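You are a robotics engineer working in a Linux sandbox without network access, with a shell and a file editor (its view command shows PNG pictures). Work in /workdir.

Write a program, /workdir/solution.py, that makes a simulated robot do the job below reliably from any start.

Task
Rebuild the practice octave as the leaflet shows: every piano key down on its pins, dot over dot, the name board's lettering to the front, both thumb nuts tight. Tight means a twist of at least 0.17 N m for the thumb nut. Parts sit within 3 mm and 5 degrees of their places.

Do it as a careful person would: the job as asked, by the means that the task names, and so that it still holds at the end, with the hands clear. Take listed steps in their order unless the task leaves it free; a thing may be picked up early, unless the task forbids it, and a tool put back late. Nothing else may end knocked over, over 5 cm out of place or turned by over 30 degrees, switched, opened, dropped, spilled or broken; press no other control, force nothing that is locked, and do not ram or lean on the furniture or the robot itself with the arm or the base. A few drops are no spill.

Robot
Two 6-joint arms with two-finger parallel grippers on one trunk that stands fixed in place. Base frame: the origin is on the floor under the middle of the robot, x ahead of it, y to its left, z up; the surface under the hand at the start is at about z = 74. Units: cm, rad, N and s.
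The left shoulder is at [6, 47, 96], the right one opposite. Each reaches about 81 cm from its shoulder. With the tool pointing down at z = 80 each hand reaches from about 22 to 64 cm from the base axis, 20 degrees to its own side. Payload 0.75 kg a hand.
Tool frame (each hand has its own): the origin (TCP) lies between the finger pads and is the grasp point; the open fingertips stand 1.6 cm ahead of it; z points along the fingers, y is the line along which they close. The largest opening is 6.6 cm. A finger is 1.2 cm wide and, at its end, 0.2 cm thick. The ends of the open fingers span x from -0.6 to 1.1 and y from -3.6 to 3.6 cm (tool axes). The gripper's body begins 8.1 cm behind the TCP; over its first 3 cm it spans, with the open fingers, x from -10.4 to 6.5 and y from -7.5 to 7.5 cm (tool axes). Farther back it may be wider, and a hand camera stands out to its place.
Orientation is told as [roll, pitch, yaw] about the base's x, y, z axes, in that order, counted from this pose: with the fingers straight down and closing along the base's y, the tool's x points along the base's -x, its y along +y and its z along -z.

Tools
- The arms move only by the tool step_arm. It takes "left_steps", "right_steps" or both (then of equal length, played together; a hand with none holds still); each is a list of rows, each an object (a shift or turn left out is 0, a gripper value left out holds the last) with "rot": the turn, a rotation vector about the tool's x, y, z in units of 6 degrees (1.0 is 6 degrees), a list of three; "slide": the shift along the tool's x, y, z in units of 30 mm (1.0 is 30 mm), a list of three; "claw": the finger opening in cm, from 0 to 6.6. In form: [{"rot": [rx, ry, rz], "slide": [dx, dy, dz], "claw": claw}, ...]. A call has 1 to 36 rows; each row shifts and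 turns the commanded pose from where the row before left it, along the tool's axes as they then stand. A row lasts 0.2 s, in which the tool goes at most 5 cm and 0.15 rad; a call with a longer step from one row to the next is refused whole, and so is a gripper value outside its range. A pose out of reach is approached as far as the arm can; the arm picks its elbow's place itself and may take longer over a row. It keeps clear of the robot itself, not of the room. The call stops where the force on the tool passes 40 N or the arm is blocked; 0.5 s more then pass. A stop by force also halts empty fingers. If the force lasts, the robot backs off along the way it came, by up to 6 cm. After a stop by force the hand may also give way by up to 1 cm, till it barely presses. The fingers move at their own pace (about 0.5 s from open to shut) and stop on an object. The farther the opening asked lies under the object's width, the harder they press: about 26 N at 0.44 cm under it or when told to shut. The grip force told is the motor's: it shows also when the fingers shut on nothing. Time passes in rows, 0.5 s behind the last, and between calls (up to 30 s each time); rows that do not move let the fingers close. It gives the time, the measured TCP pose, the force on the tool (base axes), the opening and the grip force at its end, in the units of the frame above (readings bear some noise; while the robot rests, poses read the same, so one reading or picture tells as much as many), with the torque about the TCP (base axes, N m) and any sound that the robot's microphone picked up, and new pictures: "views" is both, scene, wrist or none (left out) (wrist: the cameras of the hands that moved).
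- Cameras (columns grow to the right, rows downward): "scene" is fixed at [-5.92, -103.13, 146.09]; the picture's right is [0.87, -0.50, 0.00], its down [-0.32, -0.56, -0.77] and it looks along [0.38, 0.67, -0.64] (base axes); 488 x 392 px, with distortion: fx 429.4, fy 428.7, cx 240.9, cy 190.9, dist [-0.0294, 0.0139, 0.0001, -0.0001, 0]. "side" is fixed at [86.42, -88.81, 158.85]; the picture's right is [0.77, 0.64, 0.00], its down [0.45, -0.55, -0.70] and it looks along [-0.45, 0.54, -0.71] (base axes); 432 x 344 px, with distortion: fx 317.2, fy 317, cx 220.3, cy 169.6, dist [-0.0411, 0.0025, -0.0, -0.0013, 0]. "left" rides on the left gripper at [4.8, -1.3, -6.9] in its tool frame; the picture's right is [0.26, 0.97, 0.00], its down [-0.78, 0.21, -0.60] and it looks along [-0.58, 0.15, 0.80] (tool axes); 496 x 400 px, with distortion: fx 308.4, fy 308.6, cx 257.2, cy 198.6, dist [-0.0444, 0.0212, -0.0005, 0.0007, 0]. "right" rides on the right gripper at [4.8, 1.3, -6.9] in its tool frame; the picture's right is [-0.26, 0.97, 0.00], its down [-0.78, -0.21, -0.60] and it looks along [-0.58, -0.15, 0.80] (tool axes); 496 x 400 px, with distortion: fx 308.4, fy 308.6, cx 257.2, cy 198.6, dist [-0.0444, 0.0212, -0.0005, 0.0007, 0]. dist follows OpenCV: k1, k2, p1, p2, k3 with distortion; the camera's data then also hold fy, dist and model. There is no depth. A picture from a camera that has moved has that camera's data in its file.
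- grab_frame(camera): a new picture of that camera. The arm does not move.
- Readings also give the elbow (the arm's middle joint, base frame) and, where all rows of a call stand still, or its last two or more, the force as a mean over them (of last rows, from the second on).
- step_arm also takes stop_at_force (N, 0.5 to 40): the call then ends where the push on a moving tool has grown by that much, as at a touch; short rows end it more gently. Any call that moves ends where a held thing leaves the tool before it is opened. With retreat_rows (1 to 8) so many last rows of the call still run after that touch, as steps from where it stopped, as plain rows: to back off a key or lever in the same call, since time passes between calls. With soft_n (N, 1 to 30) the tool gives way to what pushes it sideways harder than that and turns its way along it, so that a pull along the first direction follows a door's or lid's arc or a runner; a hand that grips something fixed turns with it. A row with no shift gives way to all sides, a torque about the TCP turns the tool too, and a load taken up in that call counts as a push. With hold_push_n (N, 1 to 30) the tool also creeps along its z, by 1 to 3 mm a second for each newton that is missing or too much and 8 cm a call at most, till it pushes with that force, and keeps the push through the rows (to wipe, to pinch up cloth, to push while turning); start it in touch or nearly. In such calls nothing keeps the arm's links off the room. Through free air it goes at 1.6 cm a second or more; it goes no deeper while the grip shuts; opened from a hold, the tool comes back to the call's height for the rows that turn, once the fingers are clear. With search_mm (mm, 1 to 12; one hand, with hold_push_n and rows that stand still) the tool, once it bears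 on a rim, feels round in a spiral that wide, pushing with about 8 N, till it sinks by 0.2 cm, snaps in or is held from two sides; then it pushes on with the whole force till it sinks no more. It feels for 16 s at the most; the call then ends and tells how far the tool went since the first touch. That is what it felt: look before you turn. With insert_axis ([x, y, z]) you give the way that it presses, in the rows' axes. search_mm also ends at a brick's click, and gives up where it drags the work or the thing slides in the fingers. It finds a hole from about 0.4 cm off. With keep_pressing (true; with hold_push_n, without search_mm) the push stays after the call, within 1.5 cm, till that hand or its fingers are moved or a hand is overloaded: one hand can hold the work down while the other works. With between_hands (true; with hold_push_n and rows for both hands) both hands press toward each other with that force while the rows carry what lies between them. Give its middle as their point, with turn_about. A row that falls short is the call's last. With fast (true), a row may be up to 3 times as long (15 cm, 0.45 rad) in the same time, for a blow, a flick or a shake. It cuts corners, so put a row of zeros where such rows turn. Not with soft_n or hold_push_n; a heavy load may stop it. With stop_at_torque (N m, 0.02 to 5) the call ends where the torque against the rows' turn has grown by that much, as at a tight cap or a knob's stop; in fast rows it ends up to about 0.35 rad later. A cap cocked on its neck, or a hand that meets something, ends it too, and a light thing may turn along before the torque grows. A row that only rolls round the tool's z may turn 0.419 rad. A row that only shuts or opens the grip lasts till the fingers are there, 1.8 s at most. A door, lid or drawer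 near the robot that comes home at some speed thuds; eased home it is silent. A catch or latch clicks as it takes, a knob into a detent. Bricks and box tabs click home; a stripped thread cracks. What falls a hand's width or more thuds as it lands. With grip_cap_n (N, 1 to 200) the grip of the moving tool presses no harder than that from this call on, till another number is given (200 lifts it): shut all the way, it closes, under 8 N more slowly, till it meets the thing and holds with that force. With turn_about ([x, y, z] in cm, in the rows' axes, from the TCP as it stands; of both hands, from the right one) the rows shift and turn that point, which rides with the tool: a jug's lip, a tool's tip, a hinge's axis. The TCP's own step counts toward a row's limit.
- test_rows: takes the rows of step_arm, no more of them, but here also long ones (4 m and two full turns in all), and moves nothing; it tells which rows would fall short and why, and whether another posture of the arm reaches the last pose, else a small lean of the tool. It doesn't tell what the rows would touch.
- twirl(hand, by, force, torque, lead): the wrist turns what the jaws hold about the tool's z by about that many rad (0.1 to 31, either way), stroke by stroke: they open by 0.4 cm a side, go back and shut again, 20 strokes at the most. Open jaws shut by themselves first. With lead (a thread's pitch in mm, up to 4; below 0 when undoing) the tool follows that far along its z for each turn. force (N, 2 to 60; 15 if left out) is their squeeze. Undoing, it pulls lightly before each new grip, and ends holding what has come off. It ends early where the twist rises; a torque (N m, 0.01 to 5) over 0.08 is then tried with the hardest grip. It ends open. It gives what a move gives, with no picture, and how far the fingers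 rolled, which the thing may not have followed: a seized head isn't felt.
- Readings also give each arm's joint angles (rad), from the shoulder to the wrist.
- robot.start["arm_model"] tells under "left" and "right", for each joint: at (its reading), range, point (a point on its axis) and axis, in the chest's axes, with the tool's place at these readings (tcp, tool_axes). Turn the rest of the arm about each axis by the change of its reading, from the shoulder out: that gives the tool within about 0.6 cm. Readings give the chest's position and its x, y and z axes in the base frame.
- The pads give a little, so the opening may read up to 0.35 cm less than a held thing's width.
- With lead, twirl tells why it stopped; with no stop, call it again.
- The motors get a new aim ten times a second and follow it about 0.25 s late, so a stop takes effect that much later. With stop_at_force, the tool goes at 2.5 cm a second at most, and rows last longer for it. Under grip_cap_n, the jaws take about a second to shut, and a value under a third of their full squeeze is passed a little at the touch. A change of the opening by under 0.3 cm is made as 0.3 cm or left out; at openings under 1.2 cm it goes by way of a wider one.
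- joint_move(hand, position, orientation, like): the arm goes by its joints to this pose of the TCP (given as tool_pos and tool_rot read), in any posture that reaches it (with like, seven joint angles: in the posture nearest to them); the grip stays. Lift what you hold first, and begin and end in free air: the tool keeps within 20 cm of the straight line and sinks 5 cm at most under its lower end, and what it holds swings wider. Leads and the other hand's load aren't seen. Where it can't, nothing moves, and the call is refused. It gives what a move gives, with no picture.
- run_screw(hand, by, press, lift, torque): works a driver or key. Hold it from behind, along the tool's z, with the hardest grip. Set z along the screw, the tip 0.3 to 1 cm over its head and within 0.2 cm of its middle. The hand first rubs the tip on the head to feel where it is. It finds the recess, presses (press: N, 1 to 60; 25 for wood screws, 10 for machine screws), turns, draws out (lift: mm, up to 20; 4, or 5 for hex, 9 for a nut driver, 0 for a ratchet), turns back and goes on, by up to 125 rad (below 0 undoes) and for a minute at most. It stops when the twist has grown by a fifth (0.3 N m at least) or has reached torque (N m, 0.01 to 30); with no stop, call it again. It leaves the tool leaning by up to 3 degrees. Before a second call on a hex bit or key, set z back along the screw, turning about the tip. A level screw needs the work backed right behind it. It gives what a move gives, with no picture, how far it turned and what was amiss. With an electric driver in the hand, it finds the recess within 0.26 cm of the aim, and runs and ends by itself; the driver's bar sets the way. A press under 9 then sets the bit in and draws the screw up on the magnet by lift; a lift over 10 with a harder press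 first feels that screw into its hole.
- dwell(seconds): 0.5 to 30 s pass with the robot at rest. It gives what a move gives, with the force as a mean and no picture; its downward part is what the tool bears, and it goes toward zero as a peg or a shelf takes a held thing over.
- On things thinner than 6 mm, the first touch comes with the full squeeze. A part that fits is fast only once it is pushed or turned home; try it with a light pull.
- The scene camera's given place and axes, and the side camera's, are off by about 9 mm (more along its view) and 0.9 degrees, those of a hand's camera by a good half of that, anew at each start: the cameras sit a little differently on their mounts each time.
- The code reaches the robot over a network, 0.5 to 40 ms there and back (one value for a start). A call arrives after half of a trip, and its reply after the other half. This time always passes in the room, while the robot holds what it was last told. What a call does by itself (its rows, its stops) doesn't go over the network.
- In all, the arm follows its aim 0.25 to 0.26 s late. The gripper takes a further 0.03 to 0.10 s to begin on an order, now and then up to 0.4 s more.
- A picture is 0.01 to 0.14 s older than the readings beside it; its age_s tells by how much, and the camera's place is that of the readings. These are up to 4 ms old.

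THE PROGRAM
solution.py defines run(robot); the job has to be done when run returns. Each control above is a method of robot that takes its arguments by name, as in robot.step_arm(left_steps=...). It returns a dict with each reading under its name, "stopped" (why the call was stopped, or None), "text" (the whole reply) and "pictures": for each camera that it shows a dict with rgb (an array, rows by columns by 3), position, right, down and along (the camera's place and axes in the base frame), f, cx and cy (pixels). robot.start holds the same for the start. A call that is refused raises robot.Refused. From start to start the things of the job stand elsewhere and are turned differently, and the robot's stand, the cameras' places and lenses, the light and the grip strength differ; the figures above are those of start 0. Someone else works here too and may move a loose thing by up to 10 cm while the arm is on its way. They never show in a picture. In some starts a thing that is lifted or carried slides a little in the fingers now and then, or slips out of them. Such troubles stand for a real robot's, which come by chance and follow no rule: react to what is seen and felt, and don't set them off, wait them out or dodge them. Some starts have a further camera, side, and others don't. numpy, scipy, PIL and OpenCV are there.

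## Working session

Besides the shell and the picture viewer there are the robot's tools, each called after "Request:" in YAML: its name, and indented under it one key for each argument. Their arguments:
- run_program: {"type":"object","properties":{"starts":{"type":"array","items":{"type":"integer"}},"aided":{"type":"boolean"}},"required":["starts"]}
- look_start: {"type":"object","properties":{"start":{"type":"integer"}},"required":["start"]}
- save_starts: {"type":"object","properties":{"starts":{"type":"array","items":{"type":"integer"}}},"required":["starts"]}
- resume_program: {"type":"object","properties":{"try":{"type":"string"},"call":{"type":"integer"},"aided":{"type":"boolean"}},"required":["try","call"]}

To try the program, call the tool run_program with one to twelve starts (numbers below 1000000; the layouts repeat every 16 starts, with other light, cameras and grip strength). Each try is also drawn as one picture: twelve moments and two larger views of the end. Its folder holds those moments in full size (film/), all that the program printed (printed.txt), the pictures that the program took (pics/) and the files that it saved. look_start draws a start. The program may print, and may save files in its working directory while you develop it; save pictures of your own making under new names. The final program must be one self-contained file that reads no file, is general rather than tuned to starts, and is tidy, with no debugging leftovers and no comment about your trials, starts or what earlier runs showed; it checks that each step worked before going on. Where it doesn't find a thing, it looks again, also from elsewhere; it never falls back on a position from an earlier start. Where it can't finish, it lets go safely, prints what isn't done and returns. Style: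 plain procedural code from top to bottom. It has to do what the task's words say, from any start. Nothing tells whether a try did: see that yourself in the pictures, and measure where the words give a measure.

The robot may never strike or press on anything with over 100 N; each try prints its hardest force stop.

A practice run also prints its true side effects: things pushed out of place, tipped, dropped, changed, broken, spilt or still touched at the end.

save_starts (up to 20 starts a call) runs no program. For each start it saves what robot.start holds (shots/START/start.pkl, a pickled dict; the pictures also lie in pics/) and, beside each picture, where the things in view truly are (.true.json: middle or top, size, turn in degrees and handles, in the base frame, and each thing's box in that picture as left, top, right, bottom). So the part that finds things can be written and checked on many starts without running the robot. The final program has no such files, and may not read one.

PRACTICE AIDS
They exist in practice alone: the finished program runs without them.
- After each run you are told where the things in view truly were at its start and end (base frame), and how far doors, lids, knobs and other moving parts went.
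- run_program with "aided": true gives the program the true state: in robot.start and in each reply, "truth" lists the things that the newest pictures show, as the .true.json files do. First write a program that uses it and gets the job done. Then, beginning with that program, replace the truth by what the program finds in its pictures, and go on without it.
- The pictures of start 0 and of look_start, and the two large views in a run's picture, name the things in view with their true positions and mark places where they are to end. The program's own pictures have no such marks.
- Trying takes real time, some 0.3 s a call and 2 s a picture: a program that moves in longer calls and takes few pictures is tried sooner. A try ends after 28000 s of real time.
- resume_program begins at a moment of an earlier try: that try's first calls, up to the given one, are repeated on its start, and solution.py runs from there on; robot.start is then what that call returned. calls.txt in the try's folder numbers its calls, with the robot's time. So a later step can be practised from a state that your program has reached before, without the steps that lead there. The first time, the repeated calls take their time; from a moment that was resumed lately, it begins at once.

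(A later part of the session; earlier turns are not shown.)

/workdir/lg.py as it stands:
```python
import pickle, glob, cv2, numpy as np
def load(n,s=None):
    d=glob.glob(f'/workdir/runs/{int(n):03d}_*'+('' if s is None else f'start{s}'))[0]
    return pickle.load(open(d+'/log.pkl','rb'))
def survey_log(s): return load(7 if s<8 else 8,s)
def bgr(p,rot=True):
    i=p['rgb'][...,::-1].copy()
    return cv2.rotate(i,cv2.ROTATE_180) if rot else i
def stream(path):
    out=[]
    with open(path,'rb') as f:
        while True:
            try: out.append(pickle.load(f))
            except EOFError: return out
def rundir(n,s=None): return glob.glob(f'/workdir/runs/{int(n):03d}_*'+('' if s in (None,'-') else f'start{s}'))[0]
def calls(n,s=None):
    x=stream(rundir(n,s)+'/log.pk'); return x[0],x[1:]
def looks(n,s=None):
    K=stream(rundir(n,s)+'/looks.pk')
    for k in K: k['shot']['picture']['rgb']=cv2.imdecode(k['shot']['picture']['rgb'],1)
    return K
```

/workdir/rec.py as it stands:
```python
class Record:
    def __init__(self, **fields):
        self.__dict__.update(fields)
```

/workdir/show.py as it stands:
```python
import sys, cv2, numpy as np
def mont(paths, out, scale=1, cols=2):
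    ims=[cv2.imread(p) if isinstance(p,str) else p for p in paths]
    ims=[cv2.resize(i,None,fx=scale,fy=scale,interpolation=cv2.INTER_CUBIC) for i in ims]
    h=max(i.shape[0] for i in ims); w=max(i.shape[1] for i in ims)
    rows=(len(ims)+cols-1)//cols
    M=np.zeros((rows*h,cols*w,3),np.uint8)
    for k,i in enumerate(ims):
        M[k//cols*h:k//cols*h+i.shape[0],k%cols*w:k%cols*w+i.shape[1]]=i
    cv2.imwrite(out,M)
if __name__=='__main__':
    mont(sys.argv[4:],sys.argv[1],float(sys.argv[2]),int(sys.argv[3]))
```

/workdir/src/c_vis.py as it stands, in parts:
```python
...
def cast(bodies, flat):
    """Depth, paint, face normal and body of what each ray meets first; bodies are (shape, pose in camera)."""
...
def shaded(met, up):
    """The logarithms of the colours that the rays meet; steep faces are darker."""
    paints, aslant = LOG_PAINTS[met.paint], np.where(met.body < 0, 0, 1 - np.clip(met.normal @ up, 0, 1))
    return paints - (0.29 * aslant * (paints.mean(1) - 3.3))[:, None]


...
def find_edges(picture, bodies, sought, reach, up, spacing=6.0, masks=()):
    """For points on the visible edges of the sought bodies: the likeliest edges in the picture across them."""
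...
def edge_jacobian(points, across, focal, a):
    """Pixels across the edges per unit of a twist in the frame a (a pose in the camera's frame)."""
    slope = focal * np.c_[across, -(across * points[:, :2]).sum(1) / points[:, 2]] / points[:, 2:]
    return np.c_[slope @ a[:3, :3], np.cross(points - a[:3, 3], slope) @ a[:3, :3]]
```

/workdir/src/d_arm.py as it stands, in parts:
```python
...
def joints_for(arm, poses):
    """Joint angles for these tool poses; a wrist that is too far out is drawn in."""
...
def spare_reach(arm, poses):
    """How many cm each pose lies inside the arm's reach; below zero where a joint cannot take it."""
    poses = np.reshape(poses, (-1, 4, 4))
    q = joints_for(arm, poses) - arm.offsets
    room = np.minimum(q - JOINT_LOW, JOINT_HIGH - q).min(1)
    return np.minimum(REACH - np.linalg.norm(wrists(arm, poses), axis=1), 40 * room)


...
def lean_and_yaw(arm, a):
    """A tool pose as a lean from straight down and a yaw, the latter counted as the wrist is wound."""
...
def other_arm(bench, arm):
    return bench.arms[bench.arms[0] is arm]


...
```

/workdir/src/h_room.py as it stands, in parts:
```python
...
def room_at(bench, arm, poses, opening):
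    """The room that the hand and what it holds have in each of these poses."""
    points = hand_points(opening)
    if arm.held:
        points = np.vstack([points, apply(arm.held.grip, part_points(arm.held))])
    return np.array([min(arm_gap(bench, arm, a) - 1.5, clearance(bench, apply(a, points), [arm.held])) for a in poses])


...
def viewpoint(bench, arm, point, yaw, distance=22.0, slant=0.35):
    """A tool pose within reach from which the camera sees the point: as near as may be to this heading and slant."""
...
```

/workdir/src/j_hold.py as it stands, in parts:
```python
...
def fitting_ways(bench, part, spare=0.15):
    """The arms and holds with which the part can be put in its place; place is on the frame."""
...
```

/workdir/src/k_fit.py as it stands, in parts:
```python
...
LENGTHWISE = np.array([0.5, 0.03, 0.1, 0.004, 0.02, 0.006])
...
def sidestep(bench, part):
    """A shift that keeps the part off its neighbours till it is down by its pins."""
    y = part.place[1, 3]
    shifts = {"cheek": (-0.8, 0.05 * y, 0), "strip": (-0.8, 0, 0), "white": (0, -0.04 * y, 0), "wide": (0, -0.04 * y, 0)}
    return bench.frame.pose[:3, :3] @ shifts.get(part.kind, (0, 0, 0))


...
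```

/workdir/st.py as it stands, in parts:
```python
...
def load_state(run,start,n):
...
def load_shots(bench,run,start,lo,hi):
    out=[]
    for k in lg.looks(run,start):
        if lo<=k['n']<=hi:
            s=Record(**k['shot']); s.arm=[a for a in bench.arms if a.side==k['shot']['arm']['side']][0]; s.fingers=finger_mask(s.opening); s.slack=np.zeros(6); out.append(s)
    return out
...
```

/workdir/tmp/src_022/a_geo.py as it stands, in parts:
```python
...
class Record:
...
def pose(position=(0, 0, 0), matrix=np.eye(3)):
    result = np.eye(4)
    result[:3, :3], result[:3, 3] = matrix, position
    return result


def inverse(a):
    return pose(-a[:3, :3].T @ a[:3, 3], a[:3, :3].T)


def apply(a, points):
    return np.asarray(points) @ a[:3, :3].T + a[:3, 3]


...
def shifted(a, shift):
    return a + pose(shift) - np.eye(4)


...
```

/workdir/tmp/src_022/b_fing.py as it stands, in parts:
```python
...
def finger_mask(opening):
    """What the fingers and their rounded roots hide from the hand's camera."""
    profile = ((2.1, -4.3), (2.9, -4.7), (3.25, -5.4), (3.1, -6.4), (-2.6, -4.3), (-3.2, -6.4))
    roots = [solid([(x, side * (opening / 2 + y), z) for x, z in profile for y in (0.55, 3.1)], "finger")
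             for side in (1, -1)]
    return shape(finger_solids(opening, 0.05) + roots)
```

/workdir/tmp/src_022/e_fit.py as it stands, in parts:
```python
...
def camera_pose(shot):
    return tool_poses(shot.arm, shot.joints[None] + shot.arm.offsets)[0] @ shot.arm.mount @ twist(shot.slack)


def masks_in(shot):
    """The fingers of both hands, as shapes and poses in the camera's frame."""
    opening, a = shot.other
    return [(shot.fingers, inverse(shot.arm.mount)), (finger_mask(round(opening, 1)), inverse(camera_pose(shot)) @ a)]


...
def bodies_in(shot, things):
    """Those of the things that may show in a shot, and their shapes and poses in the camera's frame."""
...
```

```bash
cd /workdir; cat src/c_vis.py
```

```text
# ---------------------------------------------------------------- matching shapes to pictures

GLEAM = np.array([[0.55, 0.55, 0.35], [0.25, 0.3, 0.55], *0.1 * np.eye(3)])  # how the colour of polished brass may vary


def to_pixels(picture, flat):
    """Pixels of points on the camera's plane z = 1."""
    x, y = flat[..., 0], flat[..., 1]
    k1, k2, p1, p2, k3 = picture.get("dist", np.zeros(5))
    r = np.minimum(x * x + y * y, 2.5)
    scale = 1 + r * (k1 + r * (k2 + r * k3))
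    column = picture["f"] * (x * scale + 2 * p1 * x * y + p2 * (r + 2 * x * x)) + picture["cx"]
    row = picture.get("fy", picture["f"]) * (y * scale + p1 * (r + 2 * y * y) + 2 * p2 * x * y) + picture["cy"]
    return column.astype(np.float32), row.astype(np.float32)


def colours_at(picture, flat):
    """Colours at a two-dimensional array of such points, and which of them lie in the picture."""
    column, row = to_pixels(picture, flat)
    height, width = picture["rgb"].shape[:2]
    inside = (column > 2) & (column < width - 3) & (row > 2) & (row < height - 3)
    return cv2.remap(picture["rgb"].astype(np.float32), column, row, cv2.INTER_LINEAR), inside


def cast(bodies, flat):
    """Depth, paint, face normal and body of what each ray meets first; bodies are (shape, pose in camera)."""
    corners = np.concatenate([apply(a, form.corners) for form, a in bodies])
    planes, flat = np.concatenate([form.planes @ inverse(a) for form, a in bodies], dtype=np.float32), flat.astype(np.float32)
    paints = np.concatenate([form.paint for form, a in bodies])
    owners = np.concatenate([np.full(len(form.paint), n) for n, (form, a) in enumerate(bodies)])
    outline = corners[..., :2] / np.maximum(corners[..., 2:], 1e-3)
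    crosses = (corners[..., 2].min(1) < 1e-3)[:, None]
    low, high = np.where(crosses, -9, outline.min(1)), np.where(crosses, 9, outline.max(1))
    near = ((flat[:, :1] > low[:, 0]) & (flat[:, :1] < high[:, 0])
            & (flat[:, 1:] > low[:, 1]) & (flat[:, 1:] < high[:, 1]))
    ray, item = np.nonzero(near)
    tested = planes[item]
    slope = tested[..., 0] * flat[ray, :1] + tested[..., 1] * flat[ray, 1:] + tested[..., 2]
    depth = -tested[..., 3] / np.where(np.abs(slope) < 1e-9, 1e-9, slope)
    entries = np.where(slope < 0, depth, -np.inf)
    entry, face = entries.max(1), entries.argmax(1)
    hits = np.flatnonzero((entry > 0) & (entry < np.where(slope >= 0, depth, np.inf).min(1)))
    hits = hits[np.argsort(entry[hits])]
    hits = hits[np.unique(ray[hits], return_index=True)[1]]
    met = Record(depth=np.full(len(flat), 999.0), paint=np.full(len(flat), PAINT["table"]),
                 normal=np.zeros((len(flat), 3)), body=np.full(len(flat), -1))
    met.depth[ray[hits]], met.paint[ray[hits]] = entry[hits], paints[item[hits]]
    met.normal[ray[hits]], met.body[ray[hits]] = tested[hits, face[hits], :3], owners[item[hits]]
    return met


def shaded(met, up):
    """The logarithms of the colours that the rays meet; steep faces are darker."""
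    paints, aslant = LOG_PAINTS[met.paint], np.where(met.body < 0, 0, 1 - np.clip(met.normal @ up, 0, 1))
    return paints - (0.29 * aslant * (paints.mean(1) - 3.3))[:, None]


def edge_points(form, a, spacing):
    """Points in the camera's frame along those edges of a shape that face it, evenly spaced in the picture."""
    facing = form.faces @ inverse(a)[:, 3] > 0
    chosen = np.flatnonzero(np.where(form.sharp, facing.any(1), facing[:, 0] != facing[:, 1]))
    ends = apply(a, form.ends[chosen])
    walls = np.array([[1, 0, 0.9], [-1, 0, 0.9], [0, 1, 0.72], [0, -1, 0.72], [0, 0, 1]])
    first, last = ends[:, 0] @ walls.T - 0.2, ends[:, 1] @ walls.T - 0.2
    crossing = first / np.where(np.abs(first - last) < 1e-9, 1e-9, first - last)
    begin = np.where(first < 0, np.where(last < 0, 2, crossing), 0).max(1)
    end = np.where(last < 0, crossing, 1).min(1)
    kept = begin < end
    chosen, ends, begin, end = chosen[kept], ends[kept], begin[kept], end[kept]
    along = ends[:, 1] - ends[:, 0]
    p, q = ends[:, 0] + begin[:, None] * along, ends[:, 0] + end[:, None] * along
    span = q[:, :2] / q[:, 2:] - p[:, :2] / p[:, 2:]
    length = np.linalg.norm(span, axis=1)
    counts = (np.minimum(2 * length / spacing, length / spacing + 1.5) + (chosen * 0.618) % 1).astype(int)
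    edge = np.repeat(np.arange(len(counts)), counts)
    share = (np.arange(len(edge)) - np.repeat(np.cumsum(counts) - counts, counts) + 0.5) / counts[edge]
    share = share * p[edge, 2] / (share * p[edge, 2] + (1 - share) * q[edge, 2])
    across = np.c_[-span[edge, 1], span[edge, 0]] / length[edge, None]
    return p[edge] + share[:, None] * (q - p)[edge], across, chosen[edge]


def find_edges(picture, bodies, sought, reach, up, spacing=6.0, masks=()):
    """For points on the visible edges of the sought bodies: the likeliest edges in the picture across them."""
    pixel = 1 / picture["f"]
    found = [edge_points(*bodies[n], spacing * pixel) for n in sought]
    points, across, edge = (np.concatenate(column) for column in zip(*found))
    body = np.concatenate([np.full(len(item[0]), n) for n, item in zip(sought, found)])
    flat, count = points[:, :2] / points[:, 2:], len(points)
    met = cast(bodies, np.concatenate([flat - 1.6 * pixel * across, flat + 1.6 * pixel * across, flat]))
    one, two = slice(0, count), slice(count, 2 * count)
    paints = shaded(met, up)
    change = paints[two] - paints[one]
    shines = (met.paint[one] == PAINT["brass"]) != (met.paint[two] == PAINT["brass"])
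    differs = (np.abs(change).max(1) > 0.2) | shines
    bends = (met.normal[one] * met.normal[two]).sum(1) < 0.75
    steps = np.abs(met.depth[one] - met.depth[two]) > 0.04 * points[:, 2]
    keep = (met.depth[2 * count:] > points[:, 2] - 0.08) & (differs | bends | steps)
    keep &= (met.body[one] == body) | (met.body[two] == body)
    if len(masks):
        keep &= cast(masks, flat).depth > points[:, 2]
    change = change[keep]
    seen = Record(points=points[keep], across=across[keep], flat=flat[keep], body=body[keep], edge=edge[keep],
                  clear=differs[keep], outline=(met.body[one] != met.body[two])[keep], inside=np.zeros(keep.sum(), bool),
                  offsets=np.zeros((keep.sum(), 4)), odds=np.zeros((keep.sum(), 4)))
    if not keep.any():
        return seen

    stations = np.arange(-reach - 3, reach + 4)
    line = seen.flat[:, None] + stations[:, None] * pixel * seen.across[:, None]
    sideways = (seen.across[:, ::-1] * [pixel, -pixel])[:, None]
    profile, inside = colours_at(picture, line)
    for side in (-1.3, 1.3):
        profile += colours_at(picture, line + side * sideways)[0]
    profile /= 3
    slope = np.linalg.norm(profile[:, 4:-2] - profile[:, 2:-4], axis=2)
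    logs = np.log(profile + 15)
    step = (logs[:, 5:-1] + logs[:, 6:] - logs[:, 1:-5] - logs[:, :-6]) / 2
    miss = step - change[:, None]
    spread = (0.22 ** 2 * np.ones((3, 3)) + 0.06 ** 2 * np.eye(3) + 0.35 ** 2 * change[:, :, None] * change[:, None, :]
              + shines[keep, None, None] * (GLEAM.T @ GLEAM))
    likeness = np.exp(-0.4 * np.einsum("nsi,nij,nsj->ns", miss, np.linalg.inv(spread), miss, optimize=True))
    contrast = (slope / (profile[:, 3:-3].mean(2) + 25)) ** 2
    odds = (likeness + 0.01) * contrast / (contrast + 0.2 ** 2) * (inside[:, :-6] & inside[:, 6:])
    odds[:, 1:-1] *= (slope[:, 1:-1] >= slope[:, :-2]) & (slope[:, 1:-1] > slope[:, 2:])
    best = 1 + np.argsort(-odds[:, 1:-1], axis=1)[:, :4]
    before, peak, after = (np.take_along_axis(slope, best + k, 1) for k in (-1, 0, 1))
    seen.offsets = best - reach + np.clip(0.5 * (after - before) / (np.abs(2 * peak - before - after) + 1e-6), -1, 1)
    seen.odds = np.take_along_axis(odds, best, 1) * np.where(seen.clear, 1.0, 0.35)[:, None]
    seen.inside = inside[:, reach] & inside[:, reach + 6]
    return seen


def assign(seen, moved, blur):
    """Residuals and weights of edge points that have moved so many pixels, for a given uncertainty."""
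    miss = seen.offsets - moved[:, None]
    odds = seen.odds * np.exp(-0.5 * (miss / blur) ** 2)
    total = odds.sum(1) + 1e-9
    return (odds * miss).sum(1) / total, total / (total + 0.08)


def edge_jacobian(points, across, focal, a):
    """Pixels across the edges per unit of a twist in the frame a (a pose in the camera's frame)."""
    slope = focal * np.c_[across, -(across * points[:, :2]).sum(1) / points[:, 2]] / points[:, 2:]
    return np.c_[slope @ a[:3, :3], np.cross(points - a[:3, 3], slope) @ a[:3, :3]]
```

```bash
cd /workdir; python lk.py 24 84 "[496,502,509,558,743,754]" 1.3 3
```

```text
(no output)
```

View /workdir/tmp/a.png

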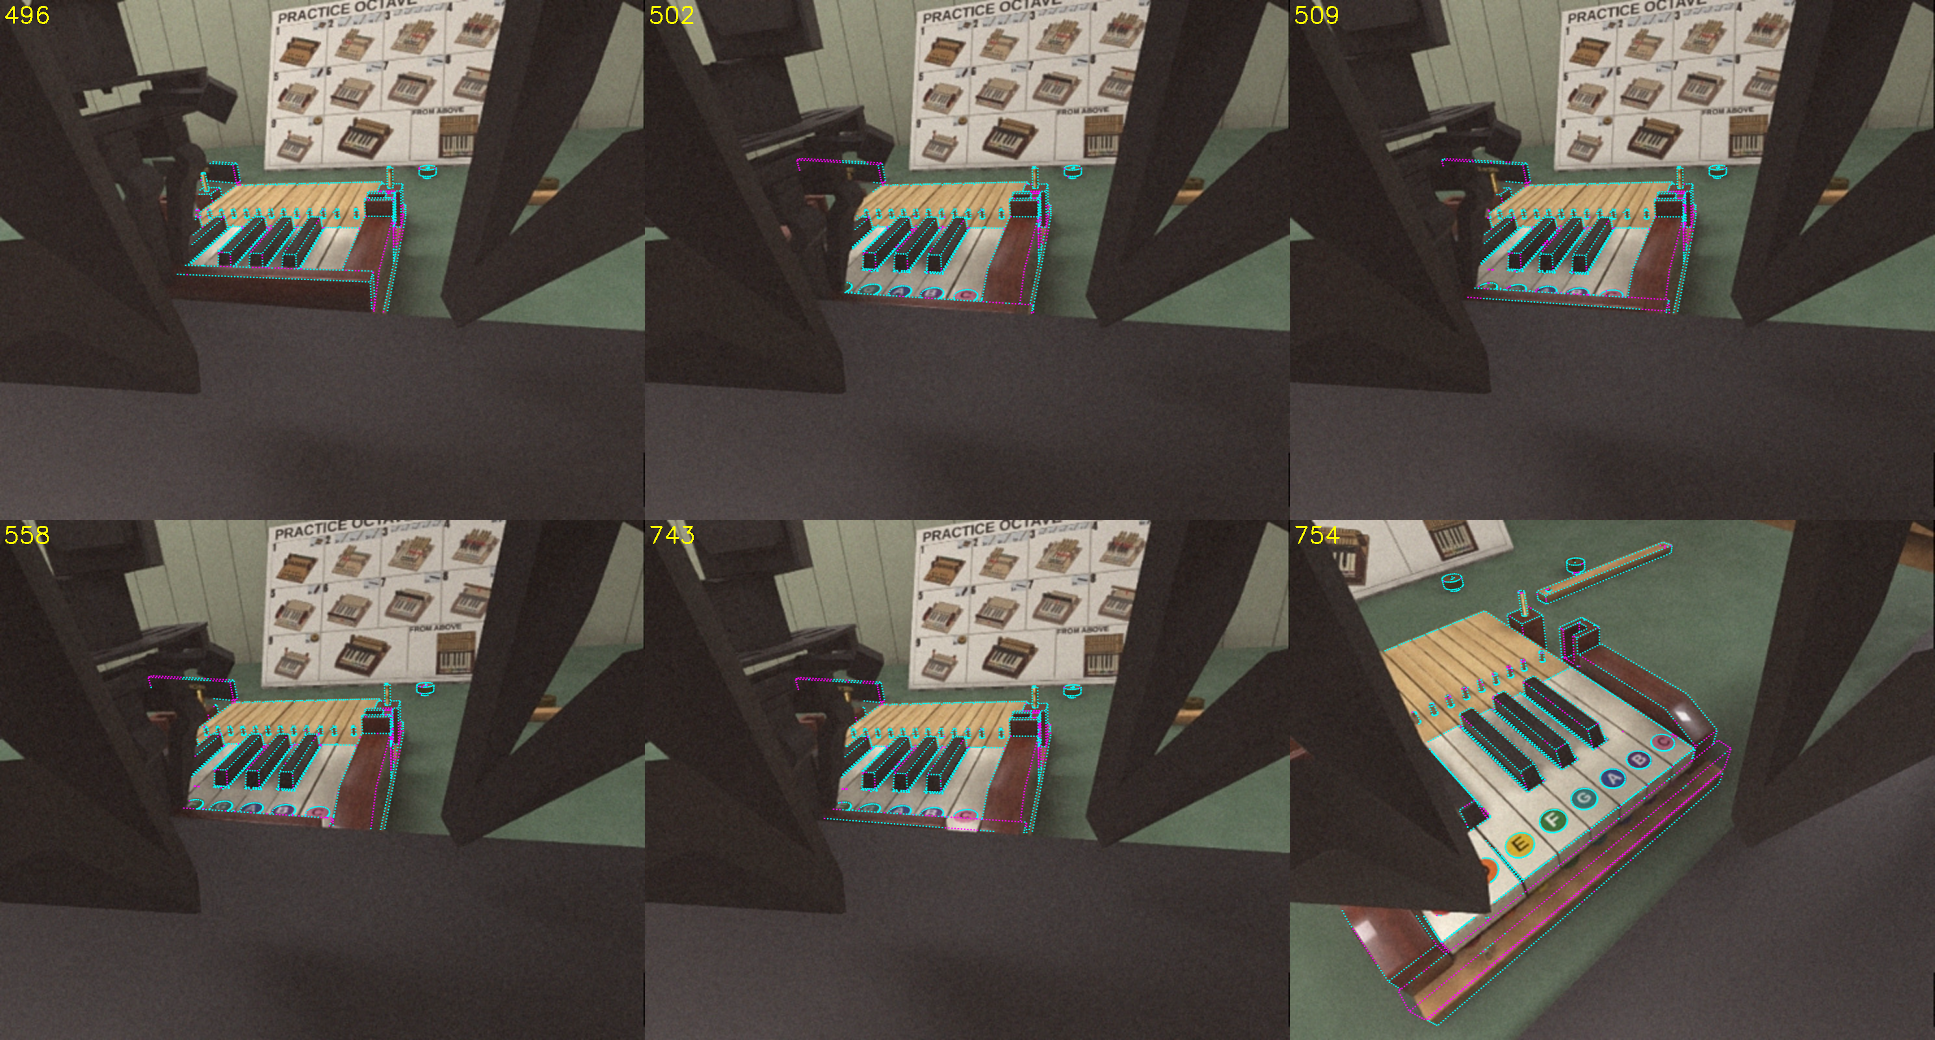

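```bash
cd /workdir; cat st.py; cat dev.py | head -60; cat main_name.py; cat shim.py; cat ed.py
```

```text
# bench from a checkpoint: load_state(run,start,n)
from dev import *
import dev, lg
def load_state(run,start,n):
    state=pickle.load(open(f'{lg.rundir(run,start)}/state_{n}.pkl','rb')); s,L=lg.calls(run,start)
    bench=Record(robot=None,arms=[Record(**a,held=None) for a in state['arms']],parts=make_parts(),frame=make_part("frame","fixed",frame_solids()),platform=make_platform(),backdrop=state['backdrop'].astype(float),worktop=state.get('worktop',np.ones(state['backdrop'].shape,np.uint8)),doubt=None,least_match=.15,upset=False,home=state['home'])
    bench.things=[bench.frame,bench.platform,*bench.parts]
    for t,d in zip(bench.things,state['things']):
        d.pop('place'); t.base=bench.frame if d.pop('fitted') else None; vars(t).update(d)
    for a,k in zip(bench.arms,state['held']):
        if k is not None: a.held=bench.things[k]; a.held.holder=a
    read_arms(bench,([e['r'] for e in L if e['n']==n] or [s])[0]); return bench
def load_shots(bench,run,start,lo,hi):
    out=[]
    for k in lg.looks(run,start):
        if lo<=k['n']<=hi:
            s=Record(**k['shot']); s.arm=[a for a in bench.arms if a.side==k['shot']['arm']['side']][0]; s.fingers=finger_mask(s.opening); s.slack=np.zeros(6); out.append(s)
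    return out
def show_shots(bench,shots,scale=.9,cols=4,extra=()):
    ims=[]
    for s in shots:
        im=shot_overlay(s,bench.things+list(extra),2); cv2.putText(im,str(getattr(s,'n','')),(5,35),0,1.2,(0,255,255),2); ims.append(im)
    mont(ims,'/workdir/tmp/a.png',scale/2,cols)
import sys,os,pickle,glob,time
import __main__
for f in sorted(glob.glob('/workdir/src/*.py')): exec(compile(open(f).read(),f,'exec'))
from show import mont
from lg import load,bgr,survey_log
np.set_printoptions(precision=3,suppress=True,linewidth=170)
def campose(p): 
    return pose(p['position'],Rotation.from_matrix(np.array([p['right'],p['down'],p['along']]).T).as_matrix())
def overlay(pic,bodies,sought=None,scale=2,rot=True,masks=(),spacing=2.5,crop=None,up=np.array([0,0,-1.])):
    im=cv2.resize(bgr(pic,False),None,fx=scale,fy=scale,interpolation=cv2.INTER_CUBIC)
    s=find_edges(pic,bodies,range(len(bodies)) if sought is None else sought,3,up,spacing,masks)
    if len(s.flat):
        r,w=assign(s,np.zeros(len(s.flat)),1.0)
        c,rr=to_pixels(pic,s.flat)
        for a,b,ww in zip(c,rr,w): cv2.circle(im,(int((a+.5)*scale*16-8),int((b+.5)*scale*16-8)),10,(255,255,0) if ww>0.4 else (255,0,255),-1,cv2.LINE_AA,4)
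    if crop: im=im[crop[1]*scale:crop[3]*scale,crop[0]*scale:crop[2]*scale]
    return cv2.rotate(im,cv2.ROTATE_180) if rot else im
Record.__module__='dev'

def shot_overlay(shot,things,scale=2,**k):
    shown,bodies=bodies_in(shot,things)
    if not shown: return cv2.resize(bgr(shot.picture),None,fx=scale,fy=scale)
    return overlay(shot.picture,bodies,scale=scale,masks=masks_in(shot),up=camera_pose(shot)[2,:3],**k)
def note(*a): print(*a)


def run(robot):
    bench = set_up(robot)
    if not RESUME:
        if not persist(bench, 3, survey): return
        persist(bench, 2, complete_survey)
    persist(bench, 3, bring_frame_near)
    part = bench.parts[16]
    for k in range(4):
        ok = persist(bench, 4, advance, part)
        print(k, ok)
        if not ok: break
        if k < 3: part.base, part.done = None, False
    free_hands(bench)
    for a in bench.arms: make_way(bench, a)


import pickle as _pickle, traceback as _tb, time as _time, os as _os, sys as _sys
_sys.path.insert(0, '/workdir')
from rec import Record
np.set_printoptions(precision=3, suppress=True, linewidth=200)
_notes = open('notes.txt', 'w'); _L = None
def note(*a):
    print(f'[{_L.n} t={_L.t:.0f}]', *[round(float(x), 2) if isinstance(x, (float, np.floating)) else x for x in a], file=_notes, flush=True)
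class _Log:
    def __init__(s, robot):
        s.r = robot; s.start = robot.start; s.Refused = robot.Refused; s.log = []; s.tag = ''; s.bench = None; s.n = 0; s.t = 0; s.looks = []; s.out = open('log.pk', 'wb')
        _pickle.dump(robot.start, s.out)
    def __getattr__(s, name):
        f = getattr(s.r, name)
        def g(**k):
            t = _time.time(); r = f(**k); s.t = r.get('time_s', s.t); s.n += 1
            _pickle.dump(dict(n=s.n, name=name, args=k, r={**r, 'pictures': {}}, tag=s.tag, real=(t, _time.time())), s.out); s.out.flush()
            extra = [l for l in r['text'].split('\n') if not l.startswith(('left_', 'right_', 'chest', 'time_s', 'left joints', 'right joints', 'truth', 'stops so far'))]
            if extra: note('   !', *extra)
            return r
        return g
def _thing(t): return dict(pose=t.pose, grip=getattr(t, 'grip', None), held=t.holder.side if t.holder else None, fitted=t.base is not None, place=t.place)
def _keep(bench, shot, before, spreads):
    d = dict(vars(shot)); d['arm'] = {k: v for k, v in vars(shot.arm).items() if k != 'held'}; d.pop('fingers')
    p = dict(d['picture']); p['rgb'] = cv2.imencode('.jpg', p['rgb'], [cv2.IMWRITE_JPEG_QUALITY, 97, cv2.IMWRITE_JPEG_SAMPLING_FACTOR, cv2.IMWRITE_JPEG_SAMPLING_FACTOR_444])[1]; d['picture'] = p
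    with open('looks.pk', 'ab') as f:
        _pickle.dump(dict(n=shot.n, shot=d, before=before, spreads={bench.things.index(t): v for t, v in spreads.items() if t in bench.things},
                          things=[_thing(t) for t in bench.things], truth=bench.reply.get('truth')), f)
_refine, _snap, _pending = refine, snap, []
def _flush(bench):
    for shot, before in _pending: _keep(bench, shot, before, {})
    _pending.clear()
def snap(bench, arm):
    shot = _snap(bench, arm); shot.n = _L.n
    _pending.append((shot, [(t.pose, getattr(t, 'grip', None)) for t in bench.things]))
    return shot
_play = play
def play(bench, *a, **k):
    _flush(bench); _L.bench = bench
    return _play(bench, *a, **k)
def checkpoint(bench):
    state = dict(n=_L.n, things=[dict(fitted=t.base is not None, **{k: v for k, v in vars(t).items() if k not in ('form', 'holder', 'base', 'holds', 'solids') and k not in KINDS['nut']}) for t in bench.things],
                 arms=[{k: v for k, v in vars(a).items() if k not in ('held',)} for a in bench.arms], held=[bench.things.index(a.held) if a.held else None for a in bench.arms],
                 backdrop=bench.backdrop.astype(np.float16), worktop=getattr(bench, 'worktop', None), home=getattr(bench, 'home', None), upset=bench.upset)
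    _pickle.dump(state, open(f'state_{_L.n}.pkl', 'wb')); note('checkpoint', __import__('resource').getrusage(0).ru_maxrss // 1024, 'MB')
if RESUME:
    def set_up(robot):
        state = _pickle.load(open(RESUME, 'rb')); _L.n = state['n']
        bench = Record(robot=robot, arms=[Record(**a, held=None) for a in state['arms']], parts=make_parts(), frame=make_part("frame", "fixed", frame_solids()),
                       platform=make_platform(), backdrop=state['backdrop'].astype(float), worktop=state.get('worktop', np.ones(state['backdrop'].shape, np.uint8)), doubt=None, least_match=0.15, upset=state.get('upset', False))
        bench.things = [bench.frame, bench.platform, *bench.parts]
        for t, d in zip(bench.things, state['things']):
            d.pop('place'); t.base = bench.frame if d.pop('fitted') else None
            vars(t).update(d); t.done = d.get('done', t.base is not None)
        bench.home = state.get('home', bench.frame.pose)
        for a, n in zip(bench.arms, state['held']):
            if n is not None: a.held = bench.things[n]; a.held.holder = a
        read_arms(bench, robot.start)
        return bench
    survey = complete_survey = lambda bench: True
    _near = bring_frame_near
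    bring_frame_near = lambda bench: any(p.base for p in bench.parts) or _near(bench)
_run = run
def run(robot):
    global _L
    _L = _Log(robot)
    try: _run(_L)
    except Exception: _tb.print_exc(); note(_tb.format_exc())
    if _pending: _flush(_L.bench)
    note('cpu', _time.process_time())
def sub(path, old, new, count=1):
    s=open(path).read(); assert old in s, (path, old); open(path,'w').write(s.replace(old,new,count))
def between(path, a, b, new):
    s=open(path).read(); i=s.index(a); j=s.index(b,i) if b else len(s); open(path,'w').write(s[:i]+new+s[j:])
```

```bash
cd /workdir; cat > tmp/t10.py <<'EOF'
from st import *
import dev
def virtual(bench,arm,a,pic):
    o=other_arm(bench,arm)
    return Record(picture=pic,arm=arm,joints=joints_for(arm,a)[0]-arm.offsets,opening=6.6,fingers=finger_mask(6.6),other=(o.opening,o.pose),slack=np.zeros(6))
def render(shot,things):
    p=shot.picture; shown,bodies=bodies_in(shot,things); h,w=400,496
    cc,rr=np.meshgrid(np.arange(w),np.arange(h)); flat=np.c_[(cc.ravel()-p['cx'])/p['f'],(rr.ravel()-p['cy'])/p['f']]
    out=[]
    for k in range(0,len(flat),20000):
        f=flat[k:k+20000]; met=cast(bodies,f); col=np.exp(shaded(met,camera_pose(shot)[2,:3]))-15
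        col[cast(masks_in(shot),f).depth<met.depth]=20; out.append(col)
    return cv2.rotate(np.vstack(out).reshape(h,w,3).clip(0,255).astype(np.uint8)[...,::-1].copy(),cv2.ROTATE_180)
def sigma(shot,things,part):
    shown,bodies=bodies_in(shot,things)
    if part not in shown: return 9,0
    n=shown.index(part)
    seen=find_edges(shot.picture,bodies,[n],3,camera_pose(shot)[2,:3],masks=masks_in(shot))
    k=seen.clear&seen.inside
    J=edge_jacobian(seen.points[k],seen.across[k],shot.picture['f'],bodies[n][1])
    C=np.linalg.inv(J.T@J/5+np.diag(LENGTHWISE**-2.))
    return C[0,0]**.5,(J[:,0]**2/(J[:,:3]**2).sum(1)).sum()
if __name__=='__main__':
    run,start,n,pn,side=24,int(sys.argv[1]),int(sys.argv[2]),int(sys.argv[3]),sys.argv[4]
    b=load_state(run,start,n); pic=load_shots(b,run,start,n,n+12)[0].picture
    part=b.parts[pn]; arm=[a for a in b.arms if a.side==side][0]; helper=other_arm(b,arm)
    way=min((w for w in fitting_ways(b,part) if w.arm is arm),key=lambda w:w.cost)
    ims=[]
    for yaw,slant,along in eval(sys.argv[5]):
        row=[]
        for h,aside in ((part.clear+.4,sidestep(b,part)),(part.entry,0)):
            part.pose=shifted(b.frame.pose@way.place,Z*h+aside); arm.pose=part.pose@way.hold.tool; part.holder=arm; arm.held=part; part.grip=inverse(way.hold.tool); arm.opening=1.0
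            if not row:
                point=apply(b.frame.pose,part.place[:3,3]+(0,helper.sign*along,part.entry))
                a=viewpoint(b,helper,point,-helper.sign*yaw,distance=20,slant=slant)
                if a is None: print(yaw,slant,'none'); break
            s=virtual(b,helper,a,pic); row.append(np.round(sigma(s,b.things,part),2))
            if len(sys.argv)>6: ims.append(render(s,b.things))
        else: print(yaw,slant,along,*row,'cam',(camera_pose(s)[:3,3]-point).round(0),'yaw',round(lean_and_yaw(helper,a)[1],1),'spare',spare_reach(helper,a).round(1),room_at(b,helper,[a],6.6).round(1))
    if ims: mont(ims,'/workdir/tmp/a.png',.95,4)
EOF
python - 82 568 15 right "[(y,s,11) for y in (.5,1.0,1.57,2.0,2.4,2.8) for s in (.3,.5,.7)]" < tmp/t10.py; python - 84 483 15 left "[(y,s,11) for y in (.5,1.0,1.57,2.0,2.4,2.8) for s in (.3,.5,.7)]" < tmp/t10.py
```

```text
0.5 0.3 11 [0.06 7.84] [0.11 2.61] cam [-19.   7.  15.] yaw -0.5 spare [15.5] [2.9]
0.5 0.5 11 [0.06 7.84] [0.11 2.61] cam [-19.   7.  15.] yaw -0.5 spare [15.5] [2.9]
0.5 0.7 11 [0.06 7.84] [0.11 2.61] cam [-19.   7.  15.] yaw -0.5 spare [15.5] [2.9]
1.0 0.3 11 [0.11 5.09] [0.12 3.93] cam [-11.  12.  19.] yaw -1.0 spare [16.2] [3.]
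1.0 0.5 11 [0.11 5.09] [0.12 3.93] cam [-11.  12.  19.] yaw -1.0 spare [16.2] [3.]
1.0 0.7 11 [0.11 5.09] [0.12 3.93] cam [-11.  12.  19.] yaw -1.0 spare [16.2] [3.]
1.57 0.3 11 [0.17 4.44] [0.2  4.66] cam [-3. 16. 19.] yaw -1.6 spare [16.8] [3.]
1.57 0.5 11 [0.17 4.44] [0.2  4.66] cam [-3. 16. 19.] yaw -1.6 spare [16.8] [3.]
1.57 0.7 11 [0.17 4.44] [0.2  4.66] cam [-3. 16. 19.] yaw -1.6 spare [16.8] [3.]
2.0 0.3 11 [0.19 4.57] [0.19 5.01] cam [ 4. 16. 19.] yaw -2.0 spare [13.7] [3.]
2.0 0.5 11 [0.19 4.57] [0.19 5.01] cam [ 4. 16. 19.] yaw -2.0 spare [13.7] [3.]
2.0 0.7 11 [0.19 4.57] [0.19 5.01] cam [ 4. 16. 19.] yaw -2.0 spare [13.7] [3.]
2.4 0.3 11 [0.09 6.97] [0.11 6.69] cam [10. 13. 19.] yaw -2.4 spare [9.] [3.]
2.4 0.5 11 [0.09 6.97] [0.11 6.69] cam [10. 13. 19.] yaw -2.4 spare [9.] [3.]
2.4 0.7 11 [0.09 6.97] [0.11 6.69] cam [10. 13. 19.] yaw -2.4 spare [9.] [3.]
2.8 0.3 11 [0.08 9.37] [0.09 8.66] cam [ 7.  7. 28.] yaw -2.8 spare [3.4] [2.3]
2.8 0.5 11 [ 0.07 10.42] [ 0.07 10.6 ] cam [14.  8. 19.] yaw -2.8 spare [3.6] [3.]
2.8 0.7 11 [ 0.07 10.42] [ 0.07 10.6 ] cam [14.  8. 19.] yaw -2.8 spare [3.6] [3.]
0.5 0.3 11 [0.07 5.51] [0.13 1.86] cam [-16.  -5.  19.] yaw 0.5 spare [22.4] [3.]
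0.5 0.5 11 [0.07 5.51] [0.13 1.86] cam [-16.  -5.  19.] yaw 0.5 spare [22.4] [3.]
0.5 0.7 11 [0.07 5.51] [0.13 1.86] cam [-16.  -5.  19.] yaw 0.5 spare [22.4] [3.]
1.0 0.3 11 [0.11 4.87] [0.11 4.16] cam [-11. -12.  19.] yaw 1.0 spare [17.3] [3.]
1.0 0.5 11 [0.11 4.87] [0.11 4.16] cam [-11. -12.  19.] yaw 1.0 spare [17.3] [3.]
1.0 0.7 11 [0.11 4.87] [0.11 4.16] cam [-11. -12.  19.] yaw 1.0 spare [17.3] [3.]
1.57 0.3 11 [0.12 6.38] [0.13 6.42] cam [ -3. -12.  22.] yaw 1.6 spare [27.9] [2.2]
1.57 0.5 11 [0.12 6.38] [0.13 6.42] cam [ -3. -12.  22.] yaw 1.6 spare [27.9] [2.2]
1.57 0.7 11 [0.16 5.57] [0.15 5.81] cam [  3. -13.  15.] yaw 2.0 spare [20.5] [3.]
2.0 0.3 11 [0.15 5.75] [0.16 5.86] cam [  3. -13.  15.] yaw 2.0 spare [21.] [3.]
2.0 0.5 11 [0.15 5.75] [0.16 5.86] cam [  3. -13.  15.] yaw 2.0 spare [21.] [3.]
2.0 0.7 11 [0.15 5.75] [0.16 5.86] cam [  3. -13.  15.] yaw 2.0 spare [21.] [3.]
2.4 0.3 11 [0.07 8.19] [0.09 8.32] cam [  8. -11.  15.] yaw 2.4 spare [24.5] [3.]
2.4 0.5 11 [0.07 8.19] [0.09 8.32] cam [  8. -11.  15.] yaw 2.4 spare [24.5] [3.]
2.4 0.7 11 [0.07 8.19] [0.09 8.32] cam [  8. -11.  15.] yaw 2.4 spare [24.5] [3.]
2.8 0.3 11 [ 0.05 12.36] [ 0.06 12.64] cam [11. -7. 15.] yaw 2.8 spare [20.] [3.]
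2.8 0.5 11 [ 0.05 12.36] [ 0.06 12.64] cam [11. -7. 15.] yaw 2.8 spare [20.] [3.]
2.8 0.7 11 [ 0.05 12.36] [ 0.06 12.64] cam [11. -7. 15.] yaw 2.8 spare [20.] [3.]
```

```bash
cd /workdir; python - 82 568 15 right "[(2.4,.7,11),(2.8,.7,11),(2.8,.9,11),(3.1,.7,11)]" 1 < tmp/t10.py
```

```text
2.4 0.7 11 [0.09 6.97] [0.11 6.69] cam [10. 13. 19.] yaw -2.4 spare [9.] [3.]
2.8 0.7 11 [ 0.07 10.42] [ 0.07 10.6 ] cam [14.  8. 19.] yaw -2.8 spare [3.6] [3.]
2.8 0.9 11 [0.07 8.71] [0.07 9.05] cam [18.  9. 15.] yaw -2.8 spare [2.5] [3.]
3.1 0.7 11 [0.08 8.83] [0.08 9.06] cam [13. 10. 19.] yaw -2.7 spare [4.9] [3.]
```

View /workdir/tmp/a.png

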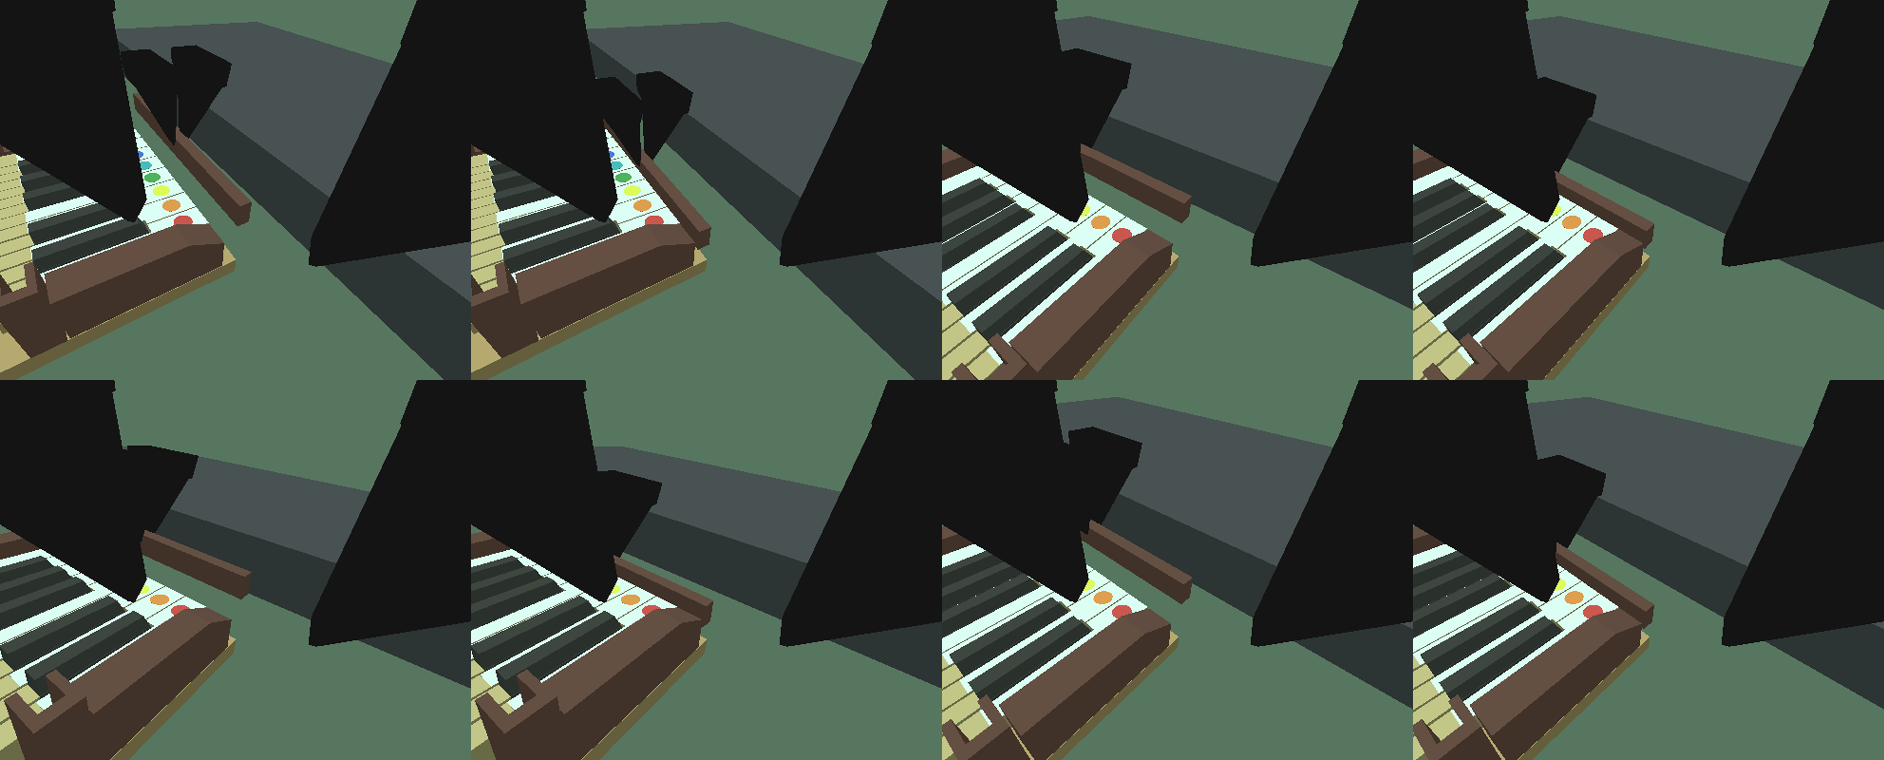

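```bash
cd /workdir; for s in 80 83 85 86 87; do echo "-- $s"; awk '/== front strip/{f=1} /== name board/{f=0} f' runs/024_start$s/notes.txt | grep -E "==|sight|helper|threaded|checked|down|SETBACK" | sed -E 's/ t=[0-9]+//; s/ +/ /g' | cut -c1-135 | tail -12; done
```

```text
-- 80
[519] sight front strip right 0.29 0.29 137.0 [ 0.318 -0.401 -0. 0. 0. -0.005] [-0.149 0.006 -0.052 -0. -0.002 0. ]
[521] sight front strip right 0.51 0.4 123.0 [ 0.085 -0.066 -0. 0. 0. 0.009] [-0.018 0.006 -0.01 0. -0. -0. ]
[532] set down [ 0.149 0.136 0.5 0.009 -0.008 0.003] -0.8
[534] == front strip right 0.0 0 0 False
[536] sight front strip right 0.62 0.5 143.0 [-0.081 0.393 -0. -0. 0. 0.027] [-0.142 -0.083 -0.017 0.002 -0.001 0.004]
[539] sight front strip right 0.41 0.37 180.0 [ 0.099 -0.015 0. -0. 0. -0.004] [-0.118 -0.023 0.021 0. -0.002 0.001]
[547] helper 0.61 0.35 49.0 0.6 477.0 [ 0.183 0.004 -0.072 -0. -0.005 -0. ] [ 0.117 -0.018 -0.025 0. 0. -0. ]
[554] helper 0.0 0.0 0.0 0.61 525.0 [0. 0. 0. 0. 0. 0.] [ 0.167 -0.038 -0.109 -0.001 -0.002 0.001]
[555] down [ 0.072 0.076 0.971 -0. -0.002 0.006] [-0.1, -2.8, 3.1]
[556] down [ 0.003 -0.051 0.17 -0.007 0.002 -0.001] [-0.8, -3.1, -2.1]
[556] threaded [ 0.003 -0.051 0.17 -0.007 0.002 -0.001] [-0.8, -3.1, -2.1]
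[561] checked 0.46 0.47 106.0 [ 0.007 0.028 -0.108 0.001 0.008 0.002] [-0.12 -0.097] [ 23.582 -25.115 74. -0. -0. 0.009] [ 0.076 0.083 
-- 83
[536] sight front strip left 0.39 0.39 131.0 [ 0.144 0.165 0. -0. 0. 0.012] [ 0.005 -0.012 -0.03 0. 0. 0. ]
[538] sight front strip left 0.34 0.34 184.0 [-0.087 -0.024 -0. -0. 0. -0.012] [-0.002 0.003 -0.043 0. -0. -0. ]
[548] set down [ 0.003 -0.021 0.313 -0.004 -0.001 -0. ] -0.9
[550] == front strip right 0.0 0 0 False
[553] sight front strip right 0.59 0.58 139.0 [ 0.007 0.034 -0. -0. -0. -0.007] [ 0.063 -0.101 0.032 -0. 0.002 0.002]
[555] sight front strip right 0.48 0.43 174.0 [ 0.059 -0.009 -0. 0. 0. -0. ] [ 0.089 -0.055 -0.014 0.001 0.001 0. ]
[563] helper 0.66 0.49 84.0 0.56 566.0 [ 0.055 0.001 -0.035 -0. -0.003 -0. ] [ 0.183 -0.028 -0.009 0. 0.001 0.002]
[569] helper 0.6 0.49 46.0 0.63 524.0 [ 0.099 -0.001 0.009 0. -0.004 -0.001] [ 0.24 -0. -0.012 0.001 -0.001 0.002]
[572] down [-0.099 -0.006 0.859 0.001 0.002 -0.003] [-0.2, -1.1, -1.5]
[573] down [-0.042 0.07 0.321 0.001 -0. 0.006] [-2.0, -3.2, -0.2]
[573] threaded [-0.042 0.07 0.321 0.001 -0. 0.006] [-2.0, -3.2, -0.2]
[578] checked 0.58 0.61 105.0 [ 0.017 0.029 -0.109 -0. 0.005 0.001] [-0.107 -0.111] [ 25.121 -16.579 74. -0. 0. -0.014] [ 0.052 -0.047 
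-- 85
[520] == front strip left 1.35 0.45 0 False
[523] sight front strip left 0.51 0.52 109.0 [-0.034 -0.042 -0. -0. -0. -0.001] [-0.002 0. -0.008 0. -0. 0. ]
[525] sight front strip left 0.6 0.0 139.0 [ 0.044 0.003 -0. -0. -0. 0.002] [ 0.004 0.007 -0.032 -0. 0. 0. ]
[533] helper 0.67 0.52 111.0 0.58 964.0 [ 0.109 -0.001 -0.089 0.001 -0.001 0.002] [0.11 0.155 0.106 0.002 0.006 0.002]
[540] helper 0.54 0.5 105.0 0.68 922.0 [ 0.011 0.001 -0.041 0.001 0.001 0.001] [0.15 0.062 0.1 0. 0.005 0.001]
[541] down [-0.043 -0.083 0.769 -0.001 -0.001 -0.004] [3.4, -11.1, -1.8]
[542] down [-0.022 0.024 0.12 0.002 -0.001 0.001] [0.6, -0.8, -1.7]
[542] threaded [-0.022 0.024 0.12 0.002 -0.001 0.001] [0.6, -0.8, -1.7]
[547] checked 0.0 0.0 0.0 [0. 0. 0. 0. 0. 0.] [ 0. -0.] [ 24.38 -15.885 74. 0. 0. -0.011] [ 0.103 0.179 -0.122 0.005 0.007 0.007]
[549] checked 0.43 0.0 127.0 [ 0.076 -0.004 -0.302 -0.017 0.017 -0.005] [-0.093 -0.511] [ 24.382 -15.894 74. 0. 0. -0.012] [ 0.078 0.05
-- 86
[520] == front strip left 1.35 0.45 0 False
[523] sight front strip left 0.37 0.37 166.0 [-0.012 -0.005 -0. 0. 0. -0.001] [ 0.003 0.005 -0.024 0. -0. -0. ]
[525] sight front strip left 0.31 0.01 210.0 [ 0.002 -0.026 -0. 0. 0. 0.004] [ 0.003 0.005 -0.021 -0. -0. -0. ]
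[533] helper 0.7 0.43 77.0 0.58 865.0 [ 0.026 -0.008 0.044 0. 0.01 0.002] [ 0.1 0.059 0.066 0.003 -0.001 0.003]
[539] helper 0.55 0.37 76.0 0.6 865.0 [-0.252 -0.003 0.018 0. 0.008 0.001] [0.061 0.046 0.053 0.002 0.001 0. ]
[541] down [ 0.148 -0.169 1.23 -0.006 -0.002 0.004] [3.3, -9.2, -0.9]
[542] down [ 0.04 -0.158 0.58 -0.007 -0.002 -0. ] [-4.0, 9.9, 0.2]
[543] down [-0.002 -0.157 0.372 -0.003 -0.004 -0.006] [0.8, 0.3, -0.4]
[543] threaded [-0.002 -0.157 0.372 -0.003 -0.004 -0.006] [0.8, 0.3, -0.4]
[548] checked 0.0 0.0 0.0 [0. 0. 0. 0. 0. 0.] [ 0. -0.] [ 24.659 -16.207 74. 0. 0. -0.029] [ 0. -0.009 0.03 0. 0. -0. ]
[550] checked 0.63 0.65 159.0 [ 0.071 -0.01 -0.142 -0.01 0.005 -0.003] [-0.024 -0.259] [ 24.627 -16.259 74. 0. 0. -0.03 ] [ 0.017 -0.01
-- 87
[610] helper 0.53 0.52 89.0 0.62 794.0 [ 0.072 -0. -0.01 -0. 0.002 0.001] [ 0.086 -0.125 0.117 0.001 -0.001 -0.005]
[612] down [-0.079 -0.115 1.072 -0.001 0. -0.005] [-3.1, 6.8, -1.5]
[613] down [-0.046 -0.18 0.804 -0.005 -0. -0.001] [-2.2, 4.1, 1.5]
[614] down [ 0.029 -0.266 0.733 -0.012 0. -0.002] [-2.2, 5.1, 1.6]
[614] threaded [ 0.029 -0.266 0.733 -0.012 0. -0.002] [-2.2, 5.1, 1.6]
[617] helper 0.51 0.44 86.0 0.58 800.0 [ 0.014 0.008 0.082 -0.001 -0.004 0.001] [ 0.087 -0.091 0.092 0.001 -0.002 -0.004]
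[620] helper 0.49 0.32 81.0 0.59 831.0 [-0.008 0.005 0.048 -0.001 0. 0. ] [ 0.101 -0.075 0.05 0.001 -0.002 -0.005]
[621] down [-0.13 0.082 0.841 0.005 0.004 -0.003] [-0.1, 1.2, -1.7]
[622] down [-0.098 0.01 0.244 -0.002 0.001 -0.005] [1.6, -7.8, -0.4]
[622] threaded [-0.098 0.01 0.244 -0.002 0.001 -0.005] [1.6, -7.8, -0.4]
[627] checked 0.0 0.0 0.0 [0. 0. 0. 0. 0. 0.] [ 0. -0.] [ 25.037 -16.719 74. 0. 0. 0.001] [ 0.001 -0.101 0.243 -0.002 -0. -0.009]
[629] checked 0.54 0.28 155.0 [ 0.064 -0.021 -0.298 -0.017 0.019 -0.005] [-0.092 -0.505] [ 25.018 -16.785 74. 0. 0. 0.002] [ 0.079 -0.0
```

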